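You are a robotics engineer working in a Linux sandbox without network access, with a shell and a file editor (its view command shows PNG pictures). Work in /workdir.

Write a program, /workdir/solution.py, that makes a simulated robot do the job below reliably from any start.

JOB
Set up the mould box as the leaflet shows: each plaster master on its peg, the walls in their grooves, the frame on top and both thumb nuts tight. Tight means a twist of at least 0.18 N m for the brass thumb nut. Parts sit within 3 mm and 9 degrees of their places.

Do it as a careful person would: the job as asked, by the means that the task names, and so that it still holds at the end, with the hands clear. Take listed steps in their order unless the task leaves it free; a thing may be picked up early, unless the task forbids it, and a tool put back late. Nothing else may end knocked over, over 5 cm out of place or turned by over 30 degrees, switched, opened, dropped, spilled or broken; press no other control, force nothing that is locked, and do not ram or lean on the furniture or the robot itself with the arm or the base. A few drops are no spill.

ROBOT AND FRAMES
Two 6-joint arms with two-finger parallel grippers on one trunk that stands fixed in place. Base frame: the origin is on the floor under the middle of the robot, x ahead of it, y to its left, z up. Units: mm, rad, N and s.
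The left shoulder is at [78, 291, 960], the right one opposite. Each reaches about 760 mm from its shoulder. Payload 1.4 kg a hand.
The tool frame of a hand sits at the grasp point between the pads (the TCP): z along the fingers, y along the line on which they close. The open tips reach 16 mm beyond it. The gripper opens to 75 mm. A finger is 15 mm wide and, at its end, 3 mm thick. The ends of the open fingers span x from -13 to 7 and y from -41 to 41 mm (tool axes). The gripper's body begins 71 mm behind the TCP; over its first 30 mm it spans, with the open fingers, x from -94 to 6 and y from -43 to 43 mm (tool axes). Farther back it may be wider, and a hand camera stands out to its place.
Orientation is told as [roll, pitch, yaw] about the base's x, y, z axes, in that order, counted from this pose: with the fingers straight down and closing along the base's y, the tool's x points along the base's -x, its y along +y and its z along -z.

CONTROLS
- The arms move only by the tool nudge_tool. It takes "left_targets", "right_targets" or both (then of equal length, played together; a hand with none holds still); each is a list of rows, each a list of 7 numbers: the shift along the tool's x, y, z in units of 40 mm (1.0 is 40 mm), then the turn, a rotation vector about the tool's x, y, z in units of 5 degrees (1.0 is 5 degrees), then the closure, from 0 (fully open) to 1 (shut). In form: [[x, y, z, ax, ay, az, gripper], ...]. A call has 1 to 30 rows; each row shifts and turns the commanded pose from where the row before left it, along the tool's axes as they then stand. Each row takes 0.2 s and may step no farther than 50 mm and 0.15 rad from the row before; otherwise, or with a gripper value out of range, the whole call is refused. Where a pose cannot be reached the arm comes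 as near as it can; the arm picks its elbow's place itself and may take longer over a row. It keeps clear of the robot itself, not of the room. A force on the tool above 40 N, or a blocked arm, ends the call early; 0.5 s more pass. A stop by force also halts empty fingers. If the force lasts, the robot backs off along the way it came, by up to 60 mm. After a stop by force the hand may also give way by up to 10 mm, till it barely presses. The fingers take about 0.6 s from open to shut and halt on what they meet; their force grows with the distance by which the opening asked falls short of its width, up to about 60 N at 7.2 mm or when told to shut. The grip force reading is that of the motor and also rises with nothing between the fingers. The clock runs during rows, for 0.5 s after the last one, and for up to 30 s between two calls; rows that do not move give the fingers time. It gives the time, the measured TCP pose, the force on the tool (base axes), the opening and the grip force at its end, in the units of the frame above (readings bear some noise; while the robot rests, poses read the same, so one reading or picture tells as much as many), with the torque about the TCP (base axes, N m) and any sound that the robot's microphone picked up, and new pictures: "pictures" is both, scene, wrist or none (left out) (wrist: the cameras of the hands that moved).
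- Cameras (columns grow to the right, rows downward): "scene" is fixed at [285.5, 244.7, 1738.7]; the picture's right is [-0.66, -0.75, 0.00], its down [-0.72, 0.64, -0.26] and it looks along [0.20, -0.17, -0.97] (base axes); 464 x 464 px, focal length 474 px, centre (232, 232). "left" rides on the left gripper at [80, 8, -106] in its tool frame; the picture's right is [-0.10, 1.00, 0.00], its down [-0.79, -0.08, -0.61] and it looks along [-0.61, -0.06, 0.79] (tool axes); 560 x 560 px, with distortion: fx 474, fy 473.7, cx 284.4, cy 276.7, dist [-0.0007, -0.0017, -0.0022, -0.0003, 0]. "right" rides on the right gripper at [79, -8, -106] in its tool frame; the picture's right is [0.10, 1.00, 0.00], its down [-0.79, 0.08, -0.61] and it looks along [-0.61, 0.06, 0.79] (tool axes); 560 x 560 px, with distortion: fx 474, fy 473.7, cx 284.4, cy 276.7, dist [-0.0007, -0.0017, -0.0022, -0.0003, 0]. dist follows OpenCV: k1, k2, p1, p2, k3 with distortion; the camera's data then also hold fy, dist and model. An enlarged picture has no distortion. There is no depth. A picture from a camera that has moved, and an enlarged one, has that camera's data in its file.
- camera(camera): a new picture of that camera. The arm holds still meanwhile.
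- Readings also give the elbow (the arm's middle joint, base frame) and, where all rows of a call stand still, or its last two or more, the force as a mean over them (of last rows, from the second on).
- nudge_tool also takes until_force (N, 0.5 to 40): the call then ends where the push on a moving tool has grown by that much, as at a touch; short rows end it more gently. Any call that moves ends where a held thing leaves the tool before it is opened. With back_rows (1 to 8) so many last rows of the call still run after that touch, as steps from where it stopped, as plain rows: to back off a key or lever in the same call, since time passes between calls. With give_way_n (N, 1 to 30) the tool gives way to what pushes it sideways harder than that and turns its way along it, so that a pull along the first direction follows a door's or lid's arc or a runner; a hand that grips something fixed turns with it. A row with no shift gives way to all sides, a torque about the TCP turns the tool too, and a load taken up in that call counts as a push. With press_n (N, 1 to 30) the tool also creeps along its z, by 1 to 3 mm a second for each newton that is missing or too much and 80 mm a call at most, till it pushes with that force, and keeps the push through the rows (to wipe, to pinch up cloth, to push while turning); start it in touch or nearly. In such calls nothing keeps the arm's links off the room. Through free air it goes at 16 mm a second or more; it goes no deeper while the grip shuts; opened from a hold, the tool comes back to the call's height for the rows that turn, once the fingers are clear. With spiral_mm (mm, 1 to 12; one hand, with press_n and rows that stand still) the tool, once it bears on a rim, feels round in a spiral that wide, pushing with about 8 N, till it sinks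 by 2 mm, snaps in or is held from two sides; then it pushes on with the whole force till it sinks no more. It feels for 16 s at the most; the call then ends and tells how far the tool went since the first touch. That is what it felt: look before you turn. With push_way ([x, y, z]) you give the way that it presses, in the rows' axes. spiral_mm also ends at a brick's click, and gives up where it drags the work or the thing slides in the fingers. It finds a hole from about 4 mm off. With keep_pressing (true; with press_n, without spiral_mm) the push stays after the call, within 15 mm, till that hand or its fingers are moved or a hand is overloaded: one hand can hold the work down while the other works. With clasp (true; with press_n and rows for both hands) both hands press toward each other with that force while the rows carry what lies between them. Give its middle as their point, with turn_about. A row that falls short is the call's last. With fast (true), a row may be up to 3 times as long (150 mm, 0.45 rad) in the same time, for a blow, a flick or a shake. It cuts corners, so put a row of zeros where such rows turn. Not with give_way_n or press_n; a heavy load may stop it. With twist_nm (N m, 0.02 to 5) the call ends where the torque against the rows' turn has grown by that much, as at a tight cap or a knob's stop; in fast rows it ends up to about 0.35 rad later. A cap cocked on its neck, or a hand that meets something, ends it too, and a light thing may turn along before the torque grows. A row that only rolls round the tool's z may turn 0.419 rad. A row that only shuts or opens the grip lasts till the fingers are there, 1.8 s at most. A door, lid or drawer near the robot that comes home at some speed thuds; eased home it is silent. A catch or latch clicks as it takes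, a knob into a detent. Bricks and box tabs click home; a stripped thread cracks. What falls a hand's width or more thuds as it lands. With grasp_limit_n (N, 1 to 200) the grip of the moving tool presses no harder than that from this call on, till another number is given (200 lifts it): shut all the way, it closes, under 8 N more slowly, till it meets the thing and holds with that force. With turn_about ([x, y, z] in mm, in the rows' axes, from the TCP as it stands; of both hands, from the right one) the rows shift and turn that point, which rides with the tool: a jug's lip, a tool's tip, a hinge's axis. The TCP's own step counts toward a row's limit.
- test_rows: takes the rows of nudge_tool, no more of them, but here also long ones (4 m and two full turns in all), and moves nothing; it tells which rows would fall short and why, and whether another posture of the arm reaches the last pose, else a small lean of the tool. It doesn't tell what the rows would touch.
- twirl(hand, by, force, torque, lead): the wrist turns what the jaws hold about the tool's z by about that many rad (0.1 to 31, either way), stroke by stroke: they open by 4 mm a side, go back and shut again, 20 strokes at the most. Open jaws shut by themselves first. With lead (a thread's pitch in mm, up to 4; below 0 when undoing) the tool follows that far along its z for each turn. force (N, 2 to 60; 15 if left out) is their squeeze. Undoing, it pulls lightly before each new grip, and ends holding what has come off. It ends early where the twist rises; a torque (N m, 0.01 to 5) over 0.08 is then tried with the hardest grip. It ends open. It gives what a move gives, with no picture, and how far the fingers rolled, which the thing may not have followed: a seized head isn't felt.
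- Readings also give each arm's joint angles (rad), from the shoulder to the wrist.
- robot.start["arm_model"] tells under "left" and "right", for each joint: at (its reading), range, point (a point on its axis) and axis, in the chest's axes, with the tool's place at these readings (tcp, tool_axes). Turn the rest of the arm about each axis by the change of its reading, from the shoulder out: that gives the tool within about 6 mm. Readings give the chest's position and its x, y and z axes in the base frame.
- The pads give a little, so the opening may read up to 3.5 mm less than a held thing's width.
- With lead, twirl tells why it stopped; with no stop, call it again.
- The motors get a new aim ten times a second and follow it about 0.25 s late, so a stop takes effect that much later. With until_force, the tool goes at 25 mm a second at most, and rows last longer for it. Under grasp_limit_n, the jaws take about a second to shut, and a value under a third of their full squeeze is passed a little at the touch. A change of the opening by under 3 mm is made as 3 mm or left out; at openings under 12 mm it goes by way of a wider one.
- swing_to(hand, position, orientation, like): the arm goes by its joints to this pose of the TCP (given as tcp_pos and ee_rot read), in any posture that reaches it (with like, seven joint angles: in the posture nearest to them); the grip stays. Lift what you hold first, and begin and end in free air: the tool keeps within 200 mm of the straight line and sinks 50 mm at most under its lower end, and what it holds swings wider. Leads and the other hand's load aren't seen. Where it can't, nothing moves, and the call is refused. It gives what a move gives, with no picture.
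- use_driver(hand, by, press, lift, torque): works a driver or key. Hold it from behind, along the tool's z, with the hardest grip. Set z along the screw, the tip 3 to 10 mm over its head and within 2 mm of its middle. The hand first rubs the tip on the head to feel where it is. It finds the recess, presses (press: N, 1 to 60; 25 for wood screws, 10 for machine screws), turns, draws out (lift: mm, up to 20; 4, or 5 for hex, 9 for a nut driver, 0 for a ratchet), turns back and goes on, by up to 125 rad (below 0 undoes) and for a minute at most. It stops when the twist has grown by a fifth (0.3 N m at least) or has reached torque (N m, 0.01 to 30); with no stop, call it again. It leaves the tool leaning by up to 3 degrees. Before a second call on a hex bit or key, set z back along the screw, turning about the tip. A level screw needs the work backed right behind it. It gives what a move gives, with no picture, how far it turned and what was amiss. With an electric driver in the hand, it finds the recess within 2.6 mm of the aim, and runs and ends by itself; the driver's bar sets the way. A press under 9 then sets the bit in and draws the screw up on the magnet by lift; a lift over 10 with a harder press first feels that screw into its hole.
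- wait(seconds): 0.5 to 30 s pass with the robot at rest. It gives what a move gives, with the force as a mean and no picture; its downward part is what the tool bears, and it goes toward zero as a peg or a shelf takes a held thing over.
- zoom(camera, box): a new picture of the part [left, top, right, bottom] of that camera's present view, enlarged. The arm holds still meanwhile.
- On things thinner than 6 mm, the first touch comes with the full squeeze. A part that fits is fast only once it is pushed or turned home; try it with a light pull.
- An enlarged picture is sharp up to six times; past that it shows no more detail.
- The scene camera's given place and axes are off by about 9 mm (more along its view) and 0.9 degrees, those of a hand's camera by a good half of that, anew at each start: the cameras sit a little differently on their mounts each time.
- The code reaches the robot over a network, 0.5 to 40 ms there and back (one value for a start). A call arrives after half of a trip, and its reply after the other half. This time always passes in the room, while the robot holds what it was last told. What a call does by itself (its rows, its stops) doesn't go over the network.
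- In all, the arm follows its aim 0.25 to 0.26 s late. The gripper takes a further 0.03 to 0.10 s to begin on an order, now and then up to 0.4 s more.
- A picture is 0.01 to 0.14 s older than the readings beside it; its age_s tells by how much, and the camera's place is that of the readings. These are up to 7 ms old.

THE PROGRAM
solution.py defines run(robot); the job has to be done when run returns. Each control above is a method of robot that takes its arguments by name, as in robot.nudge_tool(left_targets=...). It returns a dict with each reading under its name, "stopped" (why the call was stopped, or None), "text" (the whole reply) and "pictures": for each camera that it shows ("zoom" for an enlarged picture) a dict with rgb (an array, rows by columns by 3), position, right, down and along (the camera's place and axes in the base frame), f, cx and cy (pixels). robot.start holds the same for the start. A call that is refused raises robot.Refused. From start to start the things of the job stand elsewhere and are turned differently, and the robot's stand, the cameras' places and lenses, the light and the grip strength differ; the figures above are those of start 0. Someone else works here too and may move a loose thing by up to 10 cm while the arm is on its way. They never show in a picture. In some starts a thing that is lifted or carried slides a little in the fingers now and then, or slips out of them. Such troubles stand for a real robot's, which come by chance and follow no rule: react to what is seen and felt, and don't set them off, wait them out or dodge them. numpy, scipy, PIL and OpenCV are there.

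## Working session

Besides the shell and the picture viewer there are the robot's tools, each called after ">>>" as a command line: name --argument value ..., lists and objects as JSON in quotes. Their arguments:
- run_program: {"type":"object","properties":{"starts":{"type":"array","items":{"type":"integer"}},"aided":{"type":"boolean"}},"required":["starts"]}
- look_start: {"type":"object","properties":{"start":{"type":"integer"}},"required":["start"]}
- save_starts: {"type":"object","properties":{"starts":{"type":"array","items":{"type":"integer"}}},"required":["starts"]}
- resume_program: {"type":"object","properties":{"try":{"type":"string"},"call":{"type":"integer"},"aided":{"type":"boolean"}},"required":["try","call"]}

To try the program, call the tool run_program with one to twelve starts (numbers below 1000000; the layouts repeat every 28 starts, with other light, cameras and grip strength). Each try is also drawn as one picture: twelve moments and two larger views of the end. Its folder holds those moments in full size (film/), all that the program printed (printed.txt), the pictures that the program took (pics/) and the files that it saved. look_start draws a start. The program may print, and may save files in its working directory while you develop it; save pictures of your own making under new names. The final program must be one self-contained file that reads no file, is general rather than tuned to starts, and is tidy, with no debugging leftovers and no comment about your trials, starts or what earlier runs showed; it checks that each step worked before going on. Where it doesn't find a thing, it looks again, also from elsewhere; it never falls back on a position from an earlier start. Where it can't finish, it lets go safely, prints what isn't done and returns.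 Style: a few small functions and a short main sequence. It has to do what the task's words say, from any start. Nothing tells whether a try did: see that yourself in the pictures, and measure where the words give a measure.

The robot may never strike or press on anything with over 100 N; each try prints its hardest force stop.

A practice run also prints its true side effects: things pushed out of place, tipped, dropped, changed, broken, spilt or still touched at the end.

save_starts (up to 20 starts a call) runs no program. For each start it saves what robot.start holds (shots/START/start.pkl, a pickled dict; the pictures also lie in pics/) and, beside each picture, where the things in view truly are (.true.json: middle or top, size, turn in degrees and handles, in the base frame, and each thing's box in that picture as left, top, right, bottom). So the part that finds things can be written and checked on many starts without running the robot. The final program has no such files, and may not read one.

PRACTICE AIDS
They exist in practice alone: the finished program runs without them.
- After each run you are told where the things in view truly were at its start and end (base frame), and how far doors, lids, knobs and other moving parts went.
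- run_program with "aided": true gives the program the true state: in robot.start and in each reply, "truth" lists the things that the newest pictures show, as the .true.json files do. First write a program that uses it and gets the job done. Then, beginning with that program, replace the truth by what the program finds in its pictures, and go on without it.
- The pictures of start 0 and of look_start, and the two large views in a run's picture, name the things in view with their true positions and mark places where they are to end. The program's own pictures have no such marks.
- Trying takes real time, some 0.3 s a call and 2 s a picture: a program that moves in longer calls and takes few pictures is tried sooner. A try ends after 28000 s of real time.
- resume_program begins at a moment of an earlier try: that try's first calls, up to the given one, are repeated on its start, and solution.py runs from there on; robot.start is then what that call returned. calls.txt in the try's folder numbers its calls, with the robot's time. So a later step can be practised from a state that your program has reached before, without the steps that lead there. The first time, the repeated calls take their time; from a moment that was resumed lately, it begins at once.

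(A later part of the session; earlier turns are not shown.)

View /workdir/v/a.png

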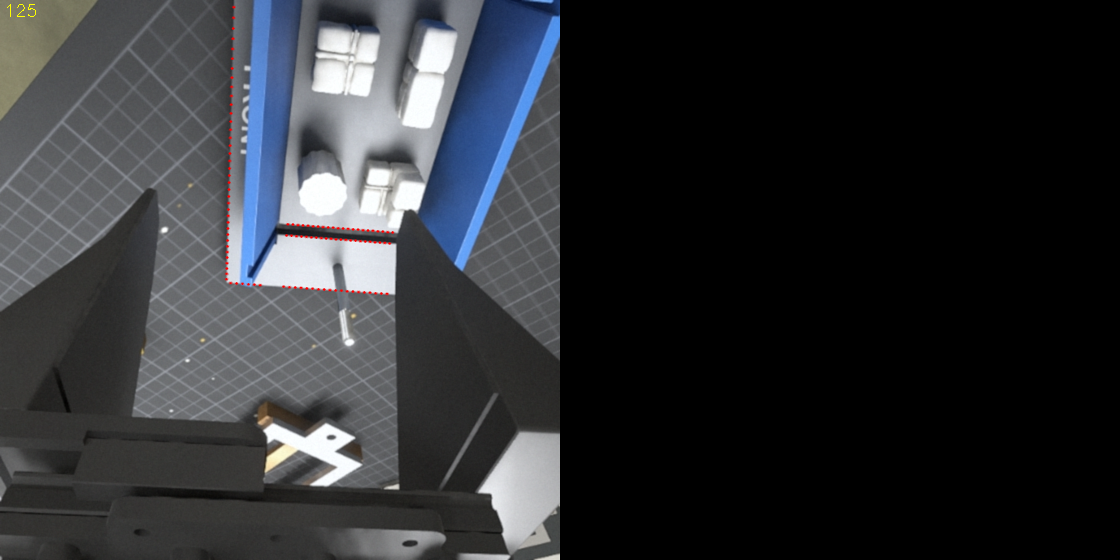

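```bash
cd /workdir && wc -l src/* && cat src/a_base.py src/b_view.py src/c_shape.py
```

```text
  102 src/a_base.py
  182 src/b_view.py
  236 src/c_shape.py
  258 src/d_hand.py
   67 src/dbg.py
  126 src/e_find.py
  196 src/f_bench.py
  197 src/g_plan.py
  289 src/h_skills.py
   92 src/h_znuts.py
  109 src/i_main.py
 1854 total
"""Sets up the mould box: masters on their pegs, walls, frame and thumb nuts.

All places are in the frame of the cutting mat, whose grid tells each wrist picture's true pose.
"""
import collections
import copy
import functools
import itertools

import cv2
import numpy as np
from numpy.linalg import inv
from scipy import fft
from scipy.optimize import linear_sum_assignment
from scipy.spatial import ConvexHull, cKDTree
from scipy.spatial.transform import Rotation

TABLE = 740.0
MAT = 740.3
PITCH = 12.7
UP = np.array([0.0, 0.0, 1.0])
DOWN = np.diag([-1.0, 1.0, -1.0])


class Trouble(Exception):
    """A step could not be done."""


class Lost(Trouble):
    """A thing is not where it was."""


def expect(holds, otherwise, kind=Trouble):
    if not holds:
        raise kind(otherwise)


def best(fits):
    return max(fits, key=lambda found: found[1])


# ---------------------------------------------------------------- poses

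def rot(vector):
    return cv2.Rodrigues(np.array(vector, float))[0]


def rotvec(R):
    return Rotation.from_matrix(R).as_rotvec()


def pose(p=(0, 0, 0), R=np.eye(3)):
    T = np.eye(4)
    T[:3, :3], T[:3, 3] = R, p
    return T


def flat(x, y, yaw=0.0, z=TABLE):
    """The pose of a thing that stands level, or an array of such poses."""
    x, y, c, s, z, o = np.broadcast_arrays(x, y, np.cos(yaw), np.sin(yaw), z, 0.0)
    return np.moveaxis([[c, -s, o, x], [s, c, o, y], [o, o, o + 1, z], [o, o, o, o + 1]], (0, 1), (-2, -1))


def downward(p, yaw, lean=0.0):
    """A tool pose; a lean above zero points the fingers away from the camera's side."""
    return pose(p, rot(UP * yaw) @ rot([0, -lean, 0]) @ DOWN)


def at(T, points):
    return np.asarray(points, float) @ T[:3, :3].T + T[:3, 3]


def raised(T, dz):
    return pose(UP * dz) @ T


def nudged(T, step):
    """T shifted and turned along its own axes."""
    return T @ pose(step[:3], rot(step[3:]))


def gap(A, B):
    """The shift and the turn from A to B, in the mat's axes."""
    return np.r_[B[:3, 3] - A[:3, 3], rotvec(B[:3, :3] @ A[:3, :3].T)]


def yaw_of(T):
    return np.arctan2(-T[..., 0, 1], T[..., 1, 1])


def levelled(T, z):
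    return flat(*T[:2, 3], yaw_of(T), z)


def wrap(x, period=2 * np.pi):
    return x - np.round(x / period) * period


def norm(v):
    return np.linalg.norm(v, axis=-1)


# ---------------------------------------------------------------- pictures

class View:
    """A picture, its lens and its camera's pose T."""

    def __init__(self, picture):
        self.rgb = picture["rgb"]
        self.f = picture["f"]
        self.K = np.array([[self.f, 0, picture["cx"] - 0.5],
                           [0, picture.get("fy", self.f), picture["cy"] - 0.5], [0, 0, 1]])
        self.dist = np.array(picture.get("dist", np.zeros(5)), float)
        axes = np.array([picture["right"], picture["down"], picture["along"]]).T
        self.T = pose(picture["position"], Rotation.from_matrix(axes).as_matrix())
        blurred = cv2.GaussianBlur(self.rgb.astype("f4"), (0, 0), 0.7)
        self.smooth = cv2.morphologyEx(blurred, cv2.MORPH_OPEN, cv2.getStructuringElement(cv2.MORPH_ELLIPSE, (5, 5)))
        self.hand, self.lines = [], np.zeros((0, 3))

    def hide_hand(self, mount, width):
        """Notes what the fingers and their rail hide."""
        solids = [at(inv(mount), s) for s in [CORNERS * [67, 120, 20] + [-45.5, 0, -89.5], *finger_solids(width, 1)]]
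        self.hand = [hull_planes(solid) for solid in solids]
        self.clear = np.pad(np.ones((548, 548), "f4"), 6)
        for solid in solids:
            cv2.fillConvexPoly(self.clear, cv2.convexHull(self.pixels(solid).astype("i4")), 0)
        self.clear = cv2.erode(self.clear, np.ones((9, 9)))

    def shows(self, points, solids=()):
        local = at(inv(self.T), points)
        shown = (abs(self.pixels(local) - 279.5) < 273).all(1) & (local[:, 2] > 20)
        shown[shown] = ~hidden(np.zeros(3), local[shown], self.hand) & ~hidden(self.T[:3, 3], points[shown], solids)
        return shown

    def rays(self, pixels):
        p = cv2.undistortPoints(np.asarray(pixels, float).reshape(-1, 1, 2), self.K, self.dist)
        return np.c_[p.reshape(-1, 2), np.ones(len(p))]

    def pixels(self, points):
        """Where points, given in the camera's axes, show."""
        depth = np.maximum(points[..., 2], 5.0)
        x, y = points[..., 0] / depth, points[..., 1] / depth
        k1, k2, p1, p2, _ = self.dist
        r = np.minimum(x * x + y * y, 2)
        k = 1 + k1 * r + k2 * r * r
        bent = np.stack([x * k + 2 * p1 * x * y + p2 * (r + 2 * x * x),
                         y * k + p1 * (r + 2 * y * y) + 2 * p2 * x * y], -1)
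        return bent * np.diag(self.K)[:2] + self.K[:2, 2]

    def project(self, points):
        return self.pixels(at(inv(self.T), points))

    def ground(self, pixels, z=TABLE):
        d = self.rays(pixels) @ self.T[:3, :3].T
        return self.T[:3, 3] + d * ((z - self.T[2, 3]) / np.minimum(d[:, 2:], -1e-3))

    def sample(self, image, pixels):
        p = np.asarray(pixels, np.float32)
        grid = p.reshape(len(p), -1, 2)
        found = cv2.remap(image, grid, None, cv2.INTER_LINEAR, borderMode=cv2.BORDER_REPLICATE)
        return found.reshape(p.shape[:-1] + image.shape[2:])


def line_bits(rgb):
    """Short straight pieces of the mat's lines: middle, direction, strength and length."""
    g = cv2.GaussianBlur(np.log(rgb.astype("f4").mean(2) + 12), (0, 0), 1.3)
    gy, gx = np.gradient(g)
    gxy, gxx = np.gradient(gx)
    gyy = np.gradient(gy, axis=0)
    half = np.hypot((gxx - gyy) / 2, gxy)
    across, along = (gxx + gyy) / 2 - half, (gxx + gyy) / 2 + half
    angle = 0.5 * np.arctan2(-2 * gxy, gyy - gxx)
    nx, ny = np.cos(angle), np.sin(angle)
    t = -(gx * nx + gy * ny) / np.minimum(across, -1e-6)
    colour = cv2.GaussianBlur(rgb.astype("f4"), (0, 0), 2)
    ridge = (across < -0.004) & (abs(along) < -0.25 * across) & (np.maximum(abs(t * nx), abs(t * ny)) < 0.55)
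    ridge &= np.ptp(colour, axis=2) < 0.35 * colour.max(2) + 4
    ridge[:4] = ridge[-4:] = ridge[:, :4] = ridge[:, -4:] = False
    label = cv2.connectedComponents(ridge.astype("u1"))[1]
    v, u = np.nonzero(label)
    bit = np.unique(label[v, u] * 1000 + u // 24 * 30 + v // 24, return_inverse=True)[1]
    count = np.bincount(bit)

    def mean(values):
        return np.bincount(bit, values) / count

    x, y = u + (t * nx)[v, u], v + (t * ny)[v, u]
    dx, dy = x - mean(x)[bit], y - mean(y)[bit]
    xx, yy, xy = mean(dx * dx), mean(dy * dy), mean(dx * dy)
    slope = 0.5 * np.arctan2(2 * xy, xx - yy)
    keep = (count >= 4) & ((xx + yy) / 2 - np.hypot((xx - yy) / 2, xy) < 0.15)
    return (np.c_[mean(x), mean(y)][keep], np.c_[np.cos(slope), np.sin(slope)][keep],
            mean(-across[v, u])[keep], count[keep])


class Grid:
    """The mat's lines as one picture shows them, and the camera pose R, C that lays them on the grid."""

    def __init__(self, view):
        self.f, self.R, self.C = view.f, view.T[:3, :3].copy(), view.T[:3, 3].copy()
        pixels, tangent, strength, count = line_bits(view.rgb)
        rays = view.rays(pixels)
        normal = np.cross(rays, view.rays(pixels + tangent) - rays) @ self.R.T
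        d = rays @ self.R.T
        coarse = (self.C[2] - MAT) * norm(d) / np.maximum(d[:, 2] ** 2, 1e-6) / self.f
        weight = np.minimum(strength / 0.02, 1) * np.minimum(count / 12, 1) * (d[:, 2] < -0.15) * (coarse < 2)
        angle = np.arctan2(normal[:, 1], normal[:, 0])
        turn = np.angle((weight * np.exp(4j * angle)).sum()) / 4
        self.R = rot(-UP * turn) @ self.R
        keep = (weight > 0) & (np.cos(4 * (angle - turn)) > 0.6)
        self.family = (np.cos(2 * (angle - turn)) < 0).astype(int)[keep]
        self.rays, self.weight, self.strength = rays[keep], weight[keep], strength[keep]

    def places(self):
        """Each bit's coordinate across its line, its derivatives by the pose, and its scatter."""
        d, height = self.rays @ self.R.T, self.C[2] - MAT
        slope = d[np.arange(len(d)), self.family] / -d[:, 2]
        by_shift = np.eye(3)[self.family]
        by_shift[:, 2] = slope
        by_ray = by_shift * (height / -d[:, 2:])
        scatter = np.hypot(norm((by_ray @ self.R)[:, :2]) / self.f / 2, 0.3)
        return self.C[self.family] + height * slope, np.c_[by_shift, np.cross(d, by_ray)], scatter

    def improve(self, miss, J, weight, scale, damping):
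        w = weight / (1 + (miss / scale) ** 2) ** 2
        H = (J.T * w) @ J
        step = -np.linalg.solve(H + np.diag([1e-2] * 3 + [damping] * 3), (J.T * w) @ miss)
        self.C, self.R = self.C + step[:3], rot(step[3:]) @ self.R
        return H

    def fit_spacing(self):
        """Tilt and height from the spacing of ever more distant pairs of bits."""
        d = self.rays @ self.R.T
        tree = cKDTree(np.c_[d[:, :2] * (self.C[2] - MAT) / -d[:, 2:], self.family * 1e4])
        for radius in (20, 40, 80, 160):
            pairs = tree.query_pairs(radius, output_type="ndarray")
            a, b = np.random.default_rng(0).permutation(pairs)[:4000].T
            for scale in (5, 3, 2, 1.5):
                x, J, scatter = self.places()
                s = np.hypot(scatter[a], scatter[b])
                self.improve(wrap(x[a] - x[b], PITCH) / s, (J[a] - J[b]) / s[:, None],
                             self.weight[a] * self.weight[b], scale, 1e3)

    def fit_lines(self):
        """The whole pose; returns its information matrix and which bits lie on lines."""
        x, J, scatter = self.places()
        phase = self.weight / scatter ** 2 * np.exp(2j * np.pi * x / PITCH)
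        for k in (0, 1):
            self.C[k] -= np.angle(phase[self.family == k].sum()) / (2 * np.pi) * PITCH
        for scale in (4, 3, 2.5, 2, 2):
            x, J, scatter = self.places()
            miss = wrap(x, PITCH) / scatter
            H = self.improve(miss, J / scatter[:, None], self.weight, scale, 1e-2)
        return H, abs(miss) < 2

    def count_lines(self, good, guess):
        """Every fourth line is bold: that and the guessed place tell which line is which."""
        line = np.round(self.places()[0] / PITCH) % 4
        for k in (0, 1):
            sets = [self.strength[good & (self.family == k) & (line == j)] for j in range(4)]
            bold = np.array([np.minimum(s, 0.08).mean() if len(s) > 3 else np.nan for s in sets])
            clear = not np.isnan(bold).any() and bold.max() > 1.2 * np.sort(bold)[-2]
            if clear:
                self.C[k] -= np.argmax(bold) * PITCH
            self.C[k] = guess[k] + wrap(self.C[k] - guess[k], PITCH * (4 if clear else 1))


def mat_pose(view):
    """The camera's true pose near view.T and its information matrix, or None if too little grid shows."""
    grid = Grid(view)
    if np.bincount(grid.family, minlength=2).min() < 12:
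        return None
    grid.fit_spacing()
    H, good = grid.fit_lines()
    grid.count_lines(good, view.T[:3, 3])
    view.grid = (int(good.sum()), round(float(grid.weight[good].sum() / grid.weight.sum()), 2))  #dbg
    if good.sum() < 40 or grid.weight[good].sum() < 0.5 * grid.weight.sum():
        return None
    d = grid.rays @ grid.R.T
    places = grid.C[:2] + d[:, :2] * (grid.C[2] - MAT) / -d[:, 2:]
    view.lines = np.c_[places, grid.family][good & (grid.weight > 0.15)]
    return pose(grid.C, grid.R), H


# ---------------------------------------------------------------- shapes

GREY = np.array([[1, 1, 1]]) / 3
PLASTER = np.array([[1, 1, 1], [6, 0, -6], [-0.4, -0.4, -0.4]]) / 3
BLUE = np.array([[0, 0, 1], [-1, 0, 1]])
BRASS = np.array([[0.5, 0.5, 0], [0.7, 0.5, -1.2]])
WOOD = np.array([[1, 0, -1]])
METAL = np.array([[1, 1, 1], [-0.5, -0.5, -0.5]]) / 3
CORNERS = np.array(list(itertools.product((-1, 1), repeat=3)))


def oblong(a, b):
    return [(-a, -b), (a, -b), (a, b), (-a, b)]


def ring(radius, count, x=0.0):
    turn = (np.arange(count) + 0.5) * 2 * np.pi / count
    return np.c_[x + radius * np.cos(turn), radius * np.sin(turn)]


def mirrored(half):
    """An outline from its half at x > 0."""
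    return [*half, *[(-x, y) for x, y in half[::-1]]]


def block(a, b, low, high, x=0.0, y=0.0):
    """A box as its middle and its half sizes."""
    return np.array([[x, y, (low + high) / 2], [a, b, (high - low) / 2]])


def segment(a, b, out, first, second):
    """Points along an edge, each with its direction, its outward side and its two faces' normals."""
    a, b = np.array(a, float), np.array(b, float)
    length = norm(b - a)
    count = int(np.clip(length / 1.5, 1, 12 + length / 5))
    share = 0.5 + (np.arange(count) - (count - 1) / 2) / count * max(1 - 1.5 / length, 0)
    return [np.array([a + s * (b - a), (b - a) / length, out, first, second]) for s in share]


def prism(outline, high, low=None):
    """The edges of an upright prism with an anticlockwise outline; without low, of its top alone."""
    corner = np.c_[outline, np.zeros(len(outline))]
    after = np.roll(corner, -1, 0)
    side = np.cross(after - corner, UP) / norm(after - corner)[:, None]
    edges = [e for a, b, n in zip(corner, after, side) for e in segment(a + UP * high, b + UP * high, n, UP, n)]
    for a, b, n, before in zip(corner, after, side, np.roll(side, 1, 0)) if low is not None else ():
        edges += segment(a + UP * low, b + UP * low, -UP, -UP, n)
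        edges += segment(a + UP * low, a + UP * high, n + before, before, n)
    return edges


def skin(box, step=5.0):
    """Points on the top and the sides of a box."""
    axes = [np.linspace(-1, 1, int(2 * half / step) + 2) for half in box[1]]
    points = np.stack(np.meshgrid(*axes), -1).reshape(-1, 3)
    return box[0] + box[1] * points[(abs(points[:, :2]).max(1) == 1) | (points[:, 2] == 1)]


class Shape:
    """Edges that show in pictures, the colours that tell them, and boxes that stand for the bulk.

    Plain edges show from all sides, rim edges only where they bound the shape's outline.
    """

    def __init__(self, plain, rim, boxes, colours, period, rough=0.0):
        self.edges, self.rim = np.array(plain + rim), np.arange(len(plain + rim)) >= len(plain)
        self.boxes, self.colours, self.period, self.rough = np.array(boxes), colours, period, rough
        corners = (self.boxes[:, None, 0] + self.boxes[:, None, 1] * CORNERS).reshape(-1, 3)
        self.size, self.skin = corners.max(0), np.concatenate([skin(box) for box in self.boxes])


def wall_shape(outline, half):
    """The short edges at a wall's ends count several times, since they alone tell its height in the hand."""
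    top, flanks = prism(outline, 44), prism(oblong(half, 3), 44, 0)[len(prism(oblong(half, 3), 44)):]
    top, flanks = (edges + 3 * [e for e in edges if abs(e[1, 1]) > 0.9 and abs(e[0, 0]) > half - 1] for edges in (top, flanks))
    return top, flanks, [block(half, 3, 0, 44)], BLUE


def plaster(outlines, boxes, period):
    """The masters' edges are rounded, so their outline lies a little inside their boxes."""
    return Shape([], sum((prism(o, high - 0.5, low + 0.5) for o, low, high in outlines), []), boxes, PLASTER, period, 0.4)


GROOVE_FLOOR, PLATE_TOP, PEG_TOP, WALL_TOP, FRAME_TOP, STUD_TOP = 8.0, 14.0, 20.0, 52.0, 58.0, 72.0
STUD_X, THREAD, REST_TOP, SLOT_FLOOR, SLOTS = 81.0, 6.0, 14.0, 5.0, (63, 21, -21, -63)
GROOVE = mirrored([(68.5, -42.5), (68.5, -35.5), (62.5, -35.5), (62.5, 35.5), (68.5, 35.5), (68.5, 42.5)])
NOTCHED = mirrored([(55.5, -3), (55.5, -0.5), (62.5, -0.5), (62.5, -3), (68, -3), (68, 3)])
PLATE = Shape(prism(oblong(98, 62), 14) + prism(GROOVE[::-1], 14) + prism(oblong(55.5, 35.5), 14), [],
              [block(98, 62, 0, 14), block(3, 3, 14, 72, -81), block(3, 3, 14, 72, 81)], GREY, 2 * np.pi)
LONG_WALL = Shape(*wall_shape(NOTCHED, 68), 2 * np.pi)
SHORT_WALL = Shape(*wall_shape(oblong(38, 3), 38), np.pi)
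FRAME = Shape(prism(mirrored([(68, -46), (68, -15), (92, -15), (92, 15), (68, 15), (68, 46)]), 6)
              + prism(oblong(53, 33)[::-1], 6) + prism(ring(3.75, 8, 81)[::-1], 6) + prism(ring(3.75, 8, -81)[::-1], 6), [],
              [block(68, 6.5, 0, 6, 0, 39.5 * s) for s in (1, -1)] + [block(7.5, 46, 0, 6, 60.5 * s) for s in (1, -1)]
              + [block(12, 15, 0, 6, 80 * s) for s in (1, -1)], METAL, np.pi)
NUT = Shape(prism(ring(14, 12), 15) + prism(ring(3.4, 8)[::-1], 15), [], [block(12, 12, 0, 15)], BRASS, np.pi / 6)
HOLDER = Shape(prism(oblong(50, 85), 19), [], [block(50, 85, 0, 19)], WOOD, np.pi)
REST = Shape(prism(oblong(66, 6), 5), [], [block(6, 50, 0, 14, 60 * s) for s in (1, -1)] + [block(66, 6, 0, 5)], WOOD, np.pi)
WALL_BLOCK = plaster([(oblong(18.6, 6.1), 0, 19)], [block(19, 6.5, 0, 19)], np.pi)
DOUBLE_STEP = plaster([(oblong(12.1, 12.1), 0, 12), (np.add(oblong(12.1, 5.85), (0, 6.25)), 11, 22)],
                      [block(12.5, 12.5, 0, 12), block(12.5, 6.25, 12, 22, 0, 6.25)], 2 * np.pi)
COLUMN = Shape([], prism(ring(10.7, 48), 24, 0), [block(9, 9, 0, 24)], PLASTER, np.pi / 6, 0.3)
FLOOR = plaster([(oblong(12.1, 12.1), 0, 12)], [block(12.5, 12.5, 0, 12)], np.pi / 2)
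SMALL_SHAPES = (WALL_BLOCK, DOUBLE_STEP, COLUMN, FLOOR, NUT)
KINDS = [("plate", PLATE), ("holder", HOLDER), ("rest", REST), ("frame", FRAME), *[("long wall", LONG_WALL)] * 2,
         *[("short wall", SHORT_WALL)] * 2, ("wall block", WALL_BLOCK), ("double step", DOUBLE_STEP), ("column", COLUMN),
         ("floor square", FLOOR), *[("thumb nut", NUT)] * 2]

FINGER_Z = np.array([16, 15, 10, 0, -10, -20, -30, -40, -57, -71])
FINGER_BACK = np.array([-5, -6, -10.9, -19.2, -25.4, -31.8, -36.7, -48, -75, -94])
FINGER_THICK = np.array([2.6, 2.8, 3.6, 5.45, 7.1, 11.1, 15.4, 19.5, 27, 30])


def finger_outline(width):
    """The edges of the fingers as the hand's camera sees them."""
    edges = []
    for s in (1, -1):
        inner = np.c_[FINGER_BACK, np.zeros(10), FINGER_Z][5::-1]
        outer = np.c_[np.full(10, 6), FINGER_THICK, FINGER_Z][:8]
        line = (np.r_[inner, [[6, 0, 16]], outer] + [0, width / 2, 0]) * [1, s, 1]
        outs = [(0, -s, 0)] * 6 + [(1, 0, 1)] + [(0, s, 0)] * 7
        for a, b, out in zip(line, line[1:], outs):
            edges += segment(a, b, out, -UP, -UP)
    return Shape(edges, [], [block(0, 0, 0, 0)], -GREY, 0)


def finger_solids(width, margin=0.0):
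    """The corners of convex pieces that make up the fingers, in tool axes; behind the pads they stand farther apart."""
    levels = np.c_[FINGER_Z + margin, FINGER_BACK - margin, FINGER_THICK + margin]
    return [np.array([(x, s * (width / 2 + y), z) for z, back, thick in levels[part]
                      for x in (6 + margin, back) for y in (inner * margin, thick)])
            for s in (1, -1) for part, inner in ((slice(0, 7), -0.6), (slice(6, 10), 1.2))]


def hull_planes(corners):
    return np.unique(ConvexHull(corners).equations.round(4), axis=0)


def box_planes(T, box):
    normals = np.r_[T[:3, :3].T, -T[:3, :3].T]
    return np.c_[normals, -normals @ at(T, box[0]) - np.tile(box[1], 2)]


def hidden(eye, points, solids, beyond=1.0):
    """Which points lie behind a solid, given by its planes."""
    found = np.zeros(len(points), bool)
    for planes in solids:
        rate, room = (points - eye) @ planes[:, :3].T, -(planes[:, :3] @ eye + planes[:, 3])
        t = room / np.where(abs(rate) < 1e-9, 1e-9, rate)
        found |= np.where(rate < 0, t, 0).max(1) < np.where(rate >= 0, t, beyond).min(1).clip(None, beyond)
    return found


# ---------------------------------------------------------------- laying shapes on pictures

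def visible_edges(shape, T, view, solids):
    """Which edge points of a shape show in a view."""
    eye, P = at(inv(T), view.T[:3, 3]), shape.edges[:, 0]
    facing = np.einsum("nfk,nk->nf", shape.edges[:, 3:], eye - P) > 0
    shown = facing.any(1) & ~(shape.rim & facing.all(1))
    own = [box_planes(np.eye(4), box - [[0], [1.7]]) for box in shape.boxes]
    shown[shown & shape.rim] = ~hidden(eye, P[shown & shape.rim], own, 9)
    shown[shown] = view.shows(at(T, P[shown]), solids)
    return shown


def edge_misses(shape, T, view, shown, reach):
    """For edge points: their places, how their pixels move, the way (px) to the likeliest edge, its contrast."""
    P, along, out = at(T, shape.edges[shown, 0]), *(shape.edges[shown, k] @ T[:3, :3].T for k in (1, 2))
    u = view.project(P)
    tangent = view.project(P + along) - u
    tangent /= norm(tangent)[:, None] + 1e-9
    normal = tangent[:, ::-1] * [1, -1]
    moves = np.stack([((view.project(P + e * 0.1) - u) * normal).sum(1) * 10 for e in np.eye(3)], 1)
    sign = np.where((moves * out).sum(1) < 0, -1, 1)[:, None]
    normal, moves = normal * sign, moves * sign
    span = max(reach * np.median(norm(moves)), 2.0)
    step = max(0.5, span / 16)
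    offsets = np.arange(-int(span / step) - 5, int(span / step) + 6) * step
    line = u[:, None] + offsets[:, None] * normal[:, None]
    profile = sum(view.sample(view.smooth, line + k * tangent[:, None]) for k in (-1.5, 0, 1.5)) / 3
    level = profile.mean(2)
    tones = profile @ shape.colours.T
    drop = (tones[:, :-4] + tones[:, 1:-3] - tones[:, 3:-1] - tones[:, 4:]).max(2) / 2
    offsets, floor = offsets[3:-3], np.minimum(level[:, 1:-5], level[:, 5:-1])
    before, middle, after = drop[:, :-2], drop[:, 1:-1], drop[:, 2:]
    contrast = np.maximum(middle, 0) / (np.maximum(middle, 0) + 0.15 * floor + 5)
    merit = contrast ** 2 * (middle >= before) * (middle >= after) * np.exp(-0.7 * (offsets / span) ** 2)
    best = np.arange(len(P)), merit.argmax(1)
    bend = np.minimum(before + after - 2 * middle, -1e-6)[best]
    miss = offsets[best[1]] + step * np.clip((before - after)[best] / (2 * bend), -1, 1)
    return P, moves, miss, contrast[best] * (merit[best] > 0), np.hypot(0.7, (0.1 + shape.rough) * norm(moves))


def fit(shape, T, views, spread, reach=4.0, solids=(), about=None, riders=()):
    """The pose near T that lays a shape on the views' edges, and which share of its edges is found there.

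    The spread tells how far it may shift along and turn about the axes of the pose about.
    Riders (shape, place on it, solids that may hide it) move with it and count too.
    """
    about = T if about is None else about
    spread, held, change = np.array(spread, float), inv(about) @ T, np.zeros(6)
    reaches = [r for r in reach * 0.6 ** np.arange(8) if r > 1.2] + [1.2, 1.0]
    for k, r in enumerate(reaches):
        if k in (0, len(reaches) - 2):
            sights = [(s, place, v, visible_edges(s, T @ place, v, hiding))
                      for s, place, hiding in [(shape, np.eye(4), solids), *riders] for v in views]
        found = [edge_misses(s, T @ place, v, shown, r) for s, place, v, shown in sights if shown.sum() > 3]
        if sum(len(f[0]) for f in found) < 12:
            return T, 0.0
        P, moves, miss, contrast, noise = map(np.concatenate, zip(*found))
        pivot = nudged(about, change)
        push = moves @ pivot[:3, :3]
        J = np.c_[push, np.cross(at(inv(pivot), P), push)] * spread
        step = np.zeros(6)
        for wide in (0.6, 0.35, 0.25):
            outlying = (miss - J @ step) / np.maximum(noise, wide * r * norm(moves))
            weight = 0.3 * (contrast / noise / (1 + outlying ** 2)) ** 2
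            step = np.linalg.solve((J.T * weight) @ J + np.eye(6), (J.T * weight) @ miss - change / np.maximum(spread, 1e-9))
        change = change + step * spread
        T = nudged(about, change) @ held
    agrees = np.exp(-0.5 * ((miss - J @ step) / (1.3 * noise)) ** 2)
    return T, float((agrees * np.minimum(contrast / 0.6, 1)).sum() / max(len(P), 28))


def true_mount(views, mount):
    """The camera's true place on the hand, from the open fingers' outline in the mean of several views."""
    mean = copy.copy(views[0])
    mean.smooth = (np.mean([np.log(v.smooth + 10) for v in views], axis=0) - 3) * 110
    mean.T, mean.hand, shape = mount, [], finger_outline(JAW)
    shifts = [mount[:3, :3] @ (x, y, 0) for x in (-6, 0, 6) for y in (-6, 0, 6)]
    fits = [fit(shape, pose(s), [mean], [5, 5, 5, 0.006, 0.006, 0.006], 6, about=mount) for s in shifts]
    T, score = best(fits)
    return inv(T) @ mount, score
```

```bash
cd /workdir && cat src/d_hand.py src/e_find.py
```

```text
# ---------------------------------------------------------------- arms

UPPER_ARM, FOREARM, ELBOW_BEND, WRIST = 264.0, 252.26, 0.24, 74.0
TOOL_OFFSET = np.array([44.0, 0.0, 166.3])
LOWEST = np.array([-2.5, -1.45, 0.1, -1.50, 0.3, -2.02])
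HIGHEST = np.array([2.9, 2.0, 2.95, 1.50, 2.85, 2.02])
STICTION = np.array([0.008, 0.027, 0.011, 0.013, 0.013, 0.013])
MOST_STICTION = np.array([0.028, 0.05, 0.028, 0.028, 0.028, 0.028])
SAG = np.array([0.0, 0.004, 0.0, 0.0, 0.0, 0.0])
LOOSENESS = np.r_[0.003, 0.004, 0.004, 0.008, 0.006, 0.006]
JAW, NEAREST_WRIST = 75.0, 243.0


def forward(q, side):
    """The tool's pose for joint angles q, and its Jacobian; side is 1 for the left arm, -1 for the right."""
    heading, pitch = -side * q[0], q[1] + q[2] + q[3]
    out = np.array([np.cos(heading), np.sin(heading), 0])
    links = [(UPPER_ARM, q[1]), (FOREARM, q[1] + q[2] - ELBOW_BEND), (WRIST, pitch)]
    points = np.cumsum([[60, 300 * side, 960], 20 * out]
                       + [length * (out * np.sin(a) + UP * np.cos(a)) for length, a in links], axis=0)
    last = rot(UP * heading) @ rot([0, pitch - np.pi, 0])
    R = last @ rot([side * (q[4] - np.pi / 2), 0, 0]) @ rot(UP * side * q[5]) @ DOWN
    p = points[4] + R @ TOOL_OFFSET
    axes = np.array([-side * UP, last[:, 1], last[:, 1], last[:, 1], side * last[:, 0], -side * R[:, 2]])
    return pose(p, R), np.c_[np.cross(axes, p - points[[0, 1, 2, 3, 4, 4]]), axes].T


def inverse(T, side):
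    """Joint angles for tool poses, and how far (mm) the arm is from being stretched out."""
    R = T[..., :3, :3]
    x, y, z = np.moveaxis(T[..., :3, 3] - R @ TOOL_OFFSET - [60, 300 * side, 960], -1, 0)
    heading = np.arctan2(y, x)
    R = flat(0, 0, -heading)[..., :3, :3] @ R
    pitch, swing = np.arctan2(R[..., 0, 2], R[..., 2, 2]) % (2 * np.pi), np.arcsin(np.clip(R[..., 1, 2], -1, 1))
    r, z = np.hypot(x, y) - 20 - WRIST * np.sin(pitch), z - WRIST * np.cos(pitch)
    span = np.hypot(r, z)
    elbow = np.arccos(np.clip((span ** 2 - UPPER_ARM ** 2 - FOREARM ** 2) / (2 * UPPER_ARM * FOREARM), -1, 0.99))
    shoulder = np.arctan2(r, z) - np.arctan2(FOREARM * np.sin(elbow), UPPER_ARM + FOREARM * np.cos(elbow))
    q = [-side * heading, shoulder, elbow + ELBOW_BEND, pitch - shoulder - elbow - ELBOW_BEND,
         np.pi / 2 + side * swing, side * np.arctan2(-R[..., 1, 0], R[..., 1, 1])]
    return np.stack(q, -1), UPPER_ARM + FOREARM - span


class Arm:
    """One arm: where its tool truly is, and moves that allow for the friction of its joints."""

    def __init__(self, robot, name):
        self.robot, self.name, self.side = robot, name, 1 if name == "left" else -1
        self.closure, self.lead, self.kick, self.idle_twists = 0.0, 0.8 * STICTION, STICTION.copy(), [0.12]
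        self.read(robot.start)
        self.mount = inv(self.told) @ View(robot.start["pictures"][name]).T
        self.error = np.zeros(15)
        self.doubt = np.diag(np.r_[0.012, 0.012, 0.012, 0.04, 0.03, 0.05, 20, 20, 3, [4] * 3, [0.008] * 3] ** 2)
        self.seen_at = self.q
        self.aim = self.told

    def read(self, reply):
        def get(key):
            return np.array(reply[f"{self.name}_{key}"], float)

        self.told = pose(get("tcp_pos"), Rotation.from_euler("xyz", get("ee_rot")).as_matrix() @ DOWN)
        self.width, self.push = float(get("width")), np.r_[get("force"), get("torque")]
        q = np.delete(get("joint angles"), 2)
        T, J = forward(q, self.side)
        trust = np.array([10, 10, 10, 2e3, 2e3, 2e3])
        J = J * trust[:, None]
        self.q = q + np.linalg.solve(J.T @ J + np.eye(6) * 1600 ** 2, J.T @ (gap(T, self.told) * trust))

    # The error holds six joint offsets, a shift of the arm's foot and a pose error of the tool.

    def true_pose(self, q, error=None):
        e = self.error if error is None else error
        return nudged(pose(e[6:9]) @ forward(q + e[:6], self.side)[0], e[9:])

    def joints(self, T):
        e = self.error
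        q, spare = inverse(pose(-e[6:9]) @ T @ inv(nudged(np.eye(4), e[9:])), self.side)
        return q - e[:6], spare

    @property
    def tool(self):
        return self.true_pose(self.q)

    T = tool

    def slack(self, T):
        """How easily the arm takes poses: below zero they are out of reach."""
        q, spare = self.joints(T)
        return np.min([spare - 1.3, 200 * np.minimum(q - LOWEST, HIGHEST - q).min(-1), 2 * self.off_trunk(T)], axis=0)

    def off_trunk(self, T):
        return T[..., 0, :] @ np.r_[-TOOL_OFFSET, 1] - self.error[6] - NEAREST_WRIST

    def correct(self, J, miss, noise):
        """A Kalman step on the error."""
        gain = self.doubt @ J.T @ inv(J @ self.doubt @ J.T + noise)
        self.error = self.error + gain @ miss
        self.doubt = self.doubt - gain @ J @ self.doubt

    def calibrate(self, views):
        """Finds where the camera truly sits from the open fingers in these views."""
        mount, score = true_mount(views, self.mount)
        note(self.name, "mount", (inv(self.mount) @ mount)[:3, 3], score)  #dbg
        self.error[9:] = gap(np.eye(4), nudged(np.eye(4), self.error[9:]) @ self.mount @ inv(mount))
        self.mount = mount
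        self.correct(np.eye(15)[9:], -self.error[9:], np.diag(np.r_[[1.0] * 3, [0.006] * 3] ** 2))
        for view in views:
            view.hide_hand(mount, JAW)

    def learn(self, camera, information):
        """Corrects the error by a true pose of the camera."""
        moved = np.minimum(abs(self.q - self.seen_at) / 0.03 + 0.3, 1) + abs(self.q - self.seen_at)
        self.doubt[:6, :6] += np.diag((LOOSENESS * moved) ** 2)
        self.seen_at = self.q
        for_now = self.tool @ self.mount
        J = np.array([gap(for_now, self.true_pose(self.q, self.error + 1e-4 * e) @ self.mount) * 1e4
                      for e in np.eye(15)]).T
        self.correct(J, gap(for_now, camera), 0.2 * inv(information + 1e-6 * np.eye(6)))

    def look(self):
        """A picture from the hand's camera, placed by the mat's grid."""
        return self.place_view(View(self.robot.camera(camera=self.name)["pictures"][self.name]))

    def place_view(self, view):
        view.T = self.tool @ self.mount
        found = mat_pose(view)
        before = view.T  #dbg
        if found:
            self.learn(*found)
        view.T = self.tool @ self.mount
        view.hide_hand(self.mount, self.width)
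        keep_view(self, view, before, found)  #dbg
        return view

    def zoom(self, view, box):
        """An enlarged part of a view that was just taken."""
        close = View(self.robot.zoom(camera=self.name, box=[int(b) for b in box])["pictures"]["zoom"])
        close.T = view.T
        keep_view(self, close, view.T, None)  #dbg
        return close

    def ease(self):
        """Commands the pose that the arm has, in absolute terms, so that the aim is known afterwards."""
        self.aim = forward(self.q - SAG, self.side)[0]
        angles = Rotation.from_matrix(self.aim[:3, :3] @ DOWN).as_euler("xyz")
        before = self.q  #dbg
        self.read(self.robot.swing_to(hand=self.name, position=self.aim[:3, 3].tolist(), orientation=angles.tolist(),
                                      like=np.insert(self.q, 2, 0).tolist()))
        if abs(self.q - before).max() > 0.01: note(" EASE", ((self.q - before) * 1e3).astype(int))  #dbg

    def rows(self, aims):
        rows = []
        for q in aims:
            T = forward(q - SAG, self.side)[0]
            whole = gap(self.aim, T)
            parts = int(max(norm(whole[:3]) / 49, norm(whole[3:]) / 0.148)) + 1
            for _ in range(parts):
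                R = self.aim[:3, :3]
                step = np.r_[R.T @ whole[:3], R.T @ whole[3:]] / parts
                rows.append([*(step[:3] / 40).tolist(), *(np.degrees(step[3:]) / 5).tolist(), self.closure])
                self.aim = nudged(self.aim, step)
        return rows

    def play(self, aims, **options):
        """Commands these joint angles one after the other."""
        rows = self.rows(aims)
        for k in range(0, len(rows), 30):
            reply = self.robot.nudge_tool(**{f"{self.name}_targets": rows[k:k + 30]}, **options)
            self.read(reply)
            if reply["stopped"] or "out of reach" in reply["text"]:
                note("STOP")  #dbg
                self.ease()
                expect(not reply["stopped"], f"the {self.name} hand lost its load or met something", Lost)
                return False
        return True

    def grind(self, path):
        """Follows joint angles from the first on, and keeps up the push that they make."""
        self.play(path[1:] + np.clip(np.diff(path, axis=0) / 0.001, -1, 1) * self.lead)

    def follow(self, path, free=True):
        """Follows joint angles with each joint led by its friction, which a move in free air helps to tell."""
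        path = np.array([self.q, *path])
        way = np.clip(np.diff(path, axis=0) / 0.003, -1, 1)
        led, last = path[1:] + way * self.lead, path[-1] - path[-2]
        done = self.play([*led[:-1], *(led[-1] - s * last for s in (0.4, 0.1, 0)), path[-1]])
        if done and free:
            over = (self.q - path[-1]) * way[-1] * (abs(last) > 0.006)
            self.lead = np.clip(self.lead - 0.3 * over, 0.3 * STICTION, MOST_STICTION)
            _MOVES.append((self.name, path[-1], last, self.q - path[-1], self.lead))  #dbg
        return done

    def towards(self, T):
        """The joint angles that come nearest to a pose."""
        return np.clip(self.joints(pose((max(-self.off_trunk(T), 0), 0, 0)) @ T)[0], LOWEST, HIGHEST)

    def line(self, T, start=None, step=25.0):
        """Joint angles along the straight way to a pose."""
        start = self.tool if start is None else start
        whole = gap(start, T)
        count = int(max(norm(whole[:3]) / step, norm(whole[3:]) / 0.1)) + 1
        return [self.towards(pose(start[:3, 3] + s * whole[:3], rot(s * whole[3:]) @ start[:3, :3]))
                for s in np.arange(1, count + 1) / count]

    def arc(self, T, start, fine=1):
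        """Joint angles along a sweep to a pose, with the height changing evenly."""
        first, last = self.towards(start), self.towards(T)
        count = int(fine * max(norm(gap(start, T)[:3]) / 38, abs(last - first).max() / 0.125)) + 1
        path = []
        for s in np.r_[np.arange(1, count) / count, 1 - 0.25 / count, 1]:
            between = self.true_pose(first + s * (last - first))
            between[2, 3] = start[2, 3] + s * (T[2, 3] - start[2, 3])
            path.append(self.towards(between))
        return path

    def go(self, T, step=20.0, free=True):
        done = self.follow(self.line(T, step=step), free)
        note(" go", gap(self.tool, T)[:3], ((self.q - self.joints(T)[0]) * 1e3).astype(int))  #dbg
        return done

    def settle(self, T, point=(0, 0, 0), within=(0.4, 1.5, 0.015), tries=5):
        """Pulses the joints till a point of the tool is where pose T has it: sideways, in height, in turn."""
        limits = np.array([within[0], within[0], within[1], within[2], within[2], within[2]])
        for _ in range(tries):
            here = self.tool @ pose(point)
            miss = gap(here, T @ pose(point)) / limits
            if max(norm(miss[:2]), abs(miss[2:]).max()) < 1:
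                return True
            J = np.array([gap(here, self.true_pose(self.q + 1e-4 * e) @ pose(point)) * 1e4 for e in np.eye(6)]).T
            J /= limits[:, None]
            free = np.ones(6, bool)
            for least in ([0, 0.005, 0, 0, 0, 0], [0.002, 0.005, 0.006, 0, 0, 0], [0.002, 0.005, 0.006, 0.001, 0.001, 0.002], 0):
                change = np.zeros(6)
                change[free] = np.linalg.solve(J[:, free].T @ J[:, free] + 1e3 * np.eye(free.sum()), J[:, free].T @ miss)
                free &= abs(change) >= least
            goal = self.q + change
            led = goal + np.sign(change) * self.kick
            self.play([led, led, goal])
            short = np.sign(change) * (goal - self.q)
            self.kick = np.clip(self.kick + short * np.where(short > 0.8 * abs(change), 0.7, 0.3), 0.5 * STICTION, MOST_STICTION)
            note(" pulse", (miss * limits)[:3], (change * 1e3).astype(int), ((self.q - goal) * 1e3).astype(int))  #dbg
        return False

    def stir(self, T, size):
        """Presses toward a pose while the wrist feels round in a spiral."""
        q = self.towards(T)
        q += np.sign(q - self.towards(raised(T, 10))) * self.lead * [0, 1, 1, 0, 0, 0]
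        angle = np.arange(1, 25) * np.pi / 4
        spiral = np.c_[np.zeros((24, 3)), 0.7 * np.cos(angle), np.sin(angle), 0.5 * np.sin(1.5 * angle)]
        self.play([*(q + size * np.minimum(0.4 + angle / 20, 1)[:, None] * spiral), q])

    def grip(self, width, **options):
        self.closure = float(np.clip(1 - width / JAW, 0, 1))
        reply = self.robot.nudge_tool(**{f"{self.name}_targets": [[0] * 6 + [self.closure]]}, **options)
        self.read(reply)
        if width < 70: note(" grip", width, "->", self.width, reply[f"{self.name}_grasp_force"])  #dbg


# ---------------------------------------------------------------- finding things

CELL = 2.0
MAP_X, MAP_Y = np.arange(120, 900, CELL), np.arange(-460, 640, CELL)
MAP = np.stack(np.meshgrid(MAP_X, MAP_Y, indexing="ij"), -1)
ON_TABLE = (20, 20, 0, 0, 0, 0.3)


def slopes(views, shape, z):
    """A map of which way the shape's colour falls off at height z, as complex numbers."""
    points = np.dstack([MAP, np.full(MAP.shape[:2], z)])
    total, weights = 0, 0.02
    for view in views:
        tone = (view.smooth @ shape.colours[-1 if shape.colours is BLUE else 0]).astype("f4")
        pixels = view.project(points)
        level, tone = (cv2.GaussianBlur(view.sample(i, pixels), (0, 0), 0.7) for i in (view.smooth.mean(2), tone))
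        gx, gy = np.gradient(tone)
        weight = view.sample(view.clear, pixels) * np.minimum(400 / norm(points - view.T[:3, 3]), 1.2) ** 4
        total = total - weight * (gx + 1j * gy) / (np.hypot(gx, gy) + 0.06 * level + 2)
        weights = weights + weight
    return total / weights


def matches(field, places, outs, turns):
    """For each cell, how well an outline fits the slopes at its best turn, and that turn."""
    spectrum = fft.fft2(field.astype("c8"))
    best, turned = np.full(field.shape, -1.0), np.zeros(field.shape)
    for turn in turns:
        spots = places * np.exp(1j * turn) / CELL
        kernel = np.zeros(field.shape, "c8")
        np.add.at(kernel, (np.round(spots.real).astype(int), np.round(spots.imag).astype(int)), outs * np.exp(1j * turn))
        score = fft.ifft2(spectrum * fft.fft2(kernel).conj()).real / len(places)
        turned[score > best] = turn
        best = np.maximum(best, score)
    return best, turned


def peaks(score, count, apart):
    score, found = score.copy(), []
    for _ in range(count):
        found.append(np.unravel_index(score.argmax(), score.shape))
        score[norm(MAP - MAP[found[-1]]) < apart] = -1
    return found


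def covered(things, margin):
    """The cells near the things' footprints."""
    mask = np.zeros(MAP.shape[:2], bool)
    for shape, T in things:
        mask |= (abs((MAP - T[:2, 3]) @ T[:2, :2]) < shape.size[:2] + margin).all(2)
    return mask


def find_mat(views):
    """The lowest and the highest x and y at which the mat's lines cross."""
    lines = np.concatenate([view.lines for view in views])
    cells = MAP[::3, ::3].reshape(-1, 2)
    crossed = np.min([cKDTree(lines[lines[:, 2] == k, :2]).query_ball_point(cells, 16, return_length=True)
                      for k in (0, 1)], axis=0)
    label = cv2.connectedComponents((crossed >= 3).reshape(MAP[::3, ::3].shape[:2]).astype("u1"))[1].ravel()
    mat = cells[label == np.bincount(label)[1:].argmax() + 1]
    return np.percentile(mat, [0.5, 99.5], axis=0)


def find_flat(shape, views, foot, allowed, count=1):
    """Poses of things with a flat top whose foot is at a given height."""
    top = shape.edges[~shape.rim]
    turns = np.arange(0, np.pi, 2.5 / shape.size[:2].max())
    score, turned = matches(slopes(views, shape, foot + top[0, 0, 2]), top[:, 0] @ [1, 1j, 0], top[:, 2] @ [1, 1j, 0], turns)
    fits = [fit(shape, flat(*MAP[p], turned[p], foot), views, ON_TABLE) for p in peaks(score * allowed, count + 2, 25)]
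    return sorted(fits, key=lambda f: -f[1])[:count]


def find_leaflet(views):
    """The pose of the leaflet's lower edge; its x points into the leaflet."""
    places = 1j * np.arange(-210, 210, 3.0)
    score, turned = matches(slopes(views, PLATE, TABLE + 3), places, -np.ones(len(places)), np.arange(-0.5, 0.5, 0.012))
    p = peaks(score * (MAP[..., 0] > 500) * (MAP[..., 0] < 890), 1, 0)[0]
    return flat(*MAP[p], turned[p])


def best_turn(shape, T, views, turns, reach=4.0, solids=()):
    return best(fit(shape, T @ flat(0, 0, turn, 0), views, ON_TABLE, reach, solids) for turn in turns)


def nearest_views(views, T, count=3):
    seeing = [v for v in views if v.shows(at(T, CORNERS * [12, 12, 8] + [0, 0, 10])).all()]
    return sorted(seeing, key=lambda v: norm(v.T[:3, 3] - T[:3, 3]))[:count]


def tints(views, T):
    """Which shares of a small thing's face look yellow and blue."""
    points = at(T, np.r_[np.c_[ring(9, 12), np.full(12, 15)], np.c_[ring(13, 12), np.full(12, 8)]])
    red, _, blue = np.concatenate([v.sample(v.smooth, v.project(points)) for v in views] + [np.zeros((1, 3))]).T
    return np.mean(blue < 0.6 * red - 4), np.mean(red < 0.6 * blue - 4)


def find_small(shapes, views, allowed, solids=()):
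    """Poses and scores for small things of the given shapes that stand on the table."""
    circle = np.concatenate([ring(r, 40) @ [1, 1j] for r in (9, 11, 13, 15)])
    oval = np.concatenate([np.array(prism(oblong(12 + r, r), 0))[:, (0, 2)] @ [1, 1j, 0] for r in (6, 8, 10)])
    grey, yellow = (slopes(views, shape, TABLE + 11) for shape in (FLOOR, NUT))
    scores = [matches(field, circle, circle / abs(circle), [0])[0] for field in (grey, yellow)]
    scores.append(matches(grey, *oval.T, np.arange(0, np.pi, 0.2))[0])
    score = cv2.GaussianBlur(np.max(scores, axis=0), (0, 0), 1.5) * allowed
    table = []
    for T in (flat(*MAP[p]) for p in peaks(score, len(shapes) + 4, 26)):
        near = nearest_views(views, T)
        yellow, blue = tints(near, T)
        fits = {s: best_turn(s, T, near, np.arange(0, s.period - 0.01, np.pi / 6), 6, solids) for s in set(shapes)}
        table.append([(fits[s][0], fits[s][1] * (1 - blue) * (1 if (yellow > 0.15) == (s is NUT) else 0.7)) for s in shapes])
    rows, columns = linear_sum_assignment([[-f[1] for f in row] for row in table])
    found = [table[rows[k]][columns[k]][0] for k in np.argsort(columns)]
    return [best_turn(s, T, nearest_views(views, T), np.arange(0, s.period - 0.01, np.pi / 4), 3, solids) for s, T in zip(shapes, found)]


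def front_ahead(T, views):
    """The plate's pose, turned so that its white lettering is at -y."""
    strip = np.stack(np.meshgrid(np.arange(-22, 22), np.arange(-57, -47), [PLATE_TOP]), -1).reshape(-1, 3)
    turns, busy = [T, T @ flat(0, 0, np.pi, 0)], []
    for points in (at(U, strip) for U in turns):
        greys = [v.sample(v.rgb, v.project(points)).mean(-1) for v in views if v.shows(points).all()]
        busy.append(np.median([g.std() / g.mean() for g in greys] or [0.06]))
    return turns[int(np.argmax(busy))]
```

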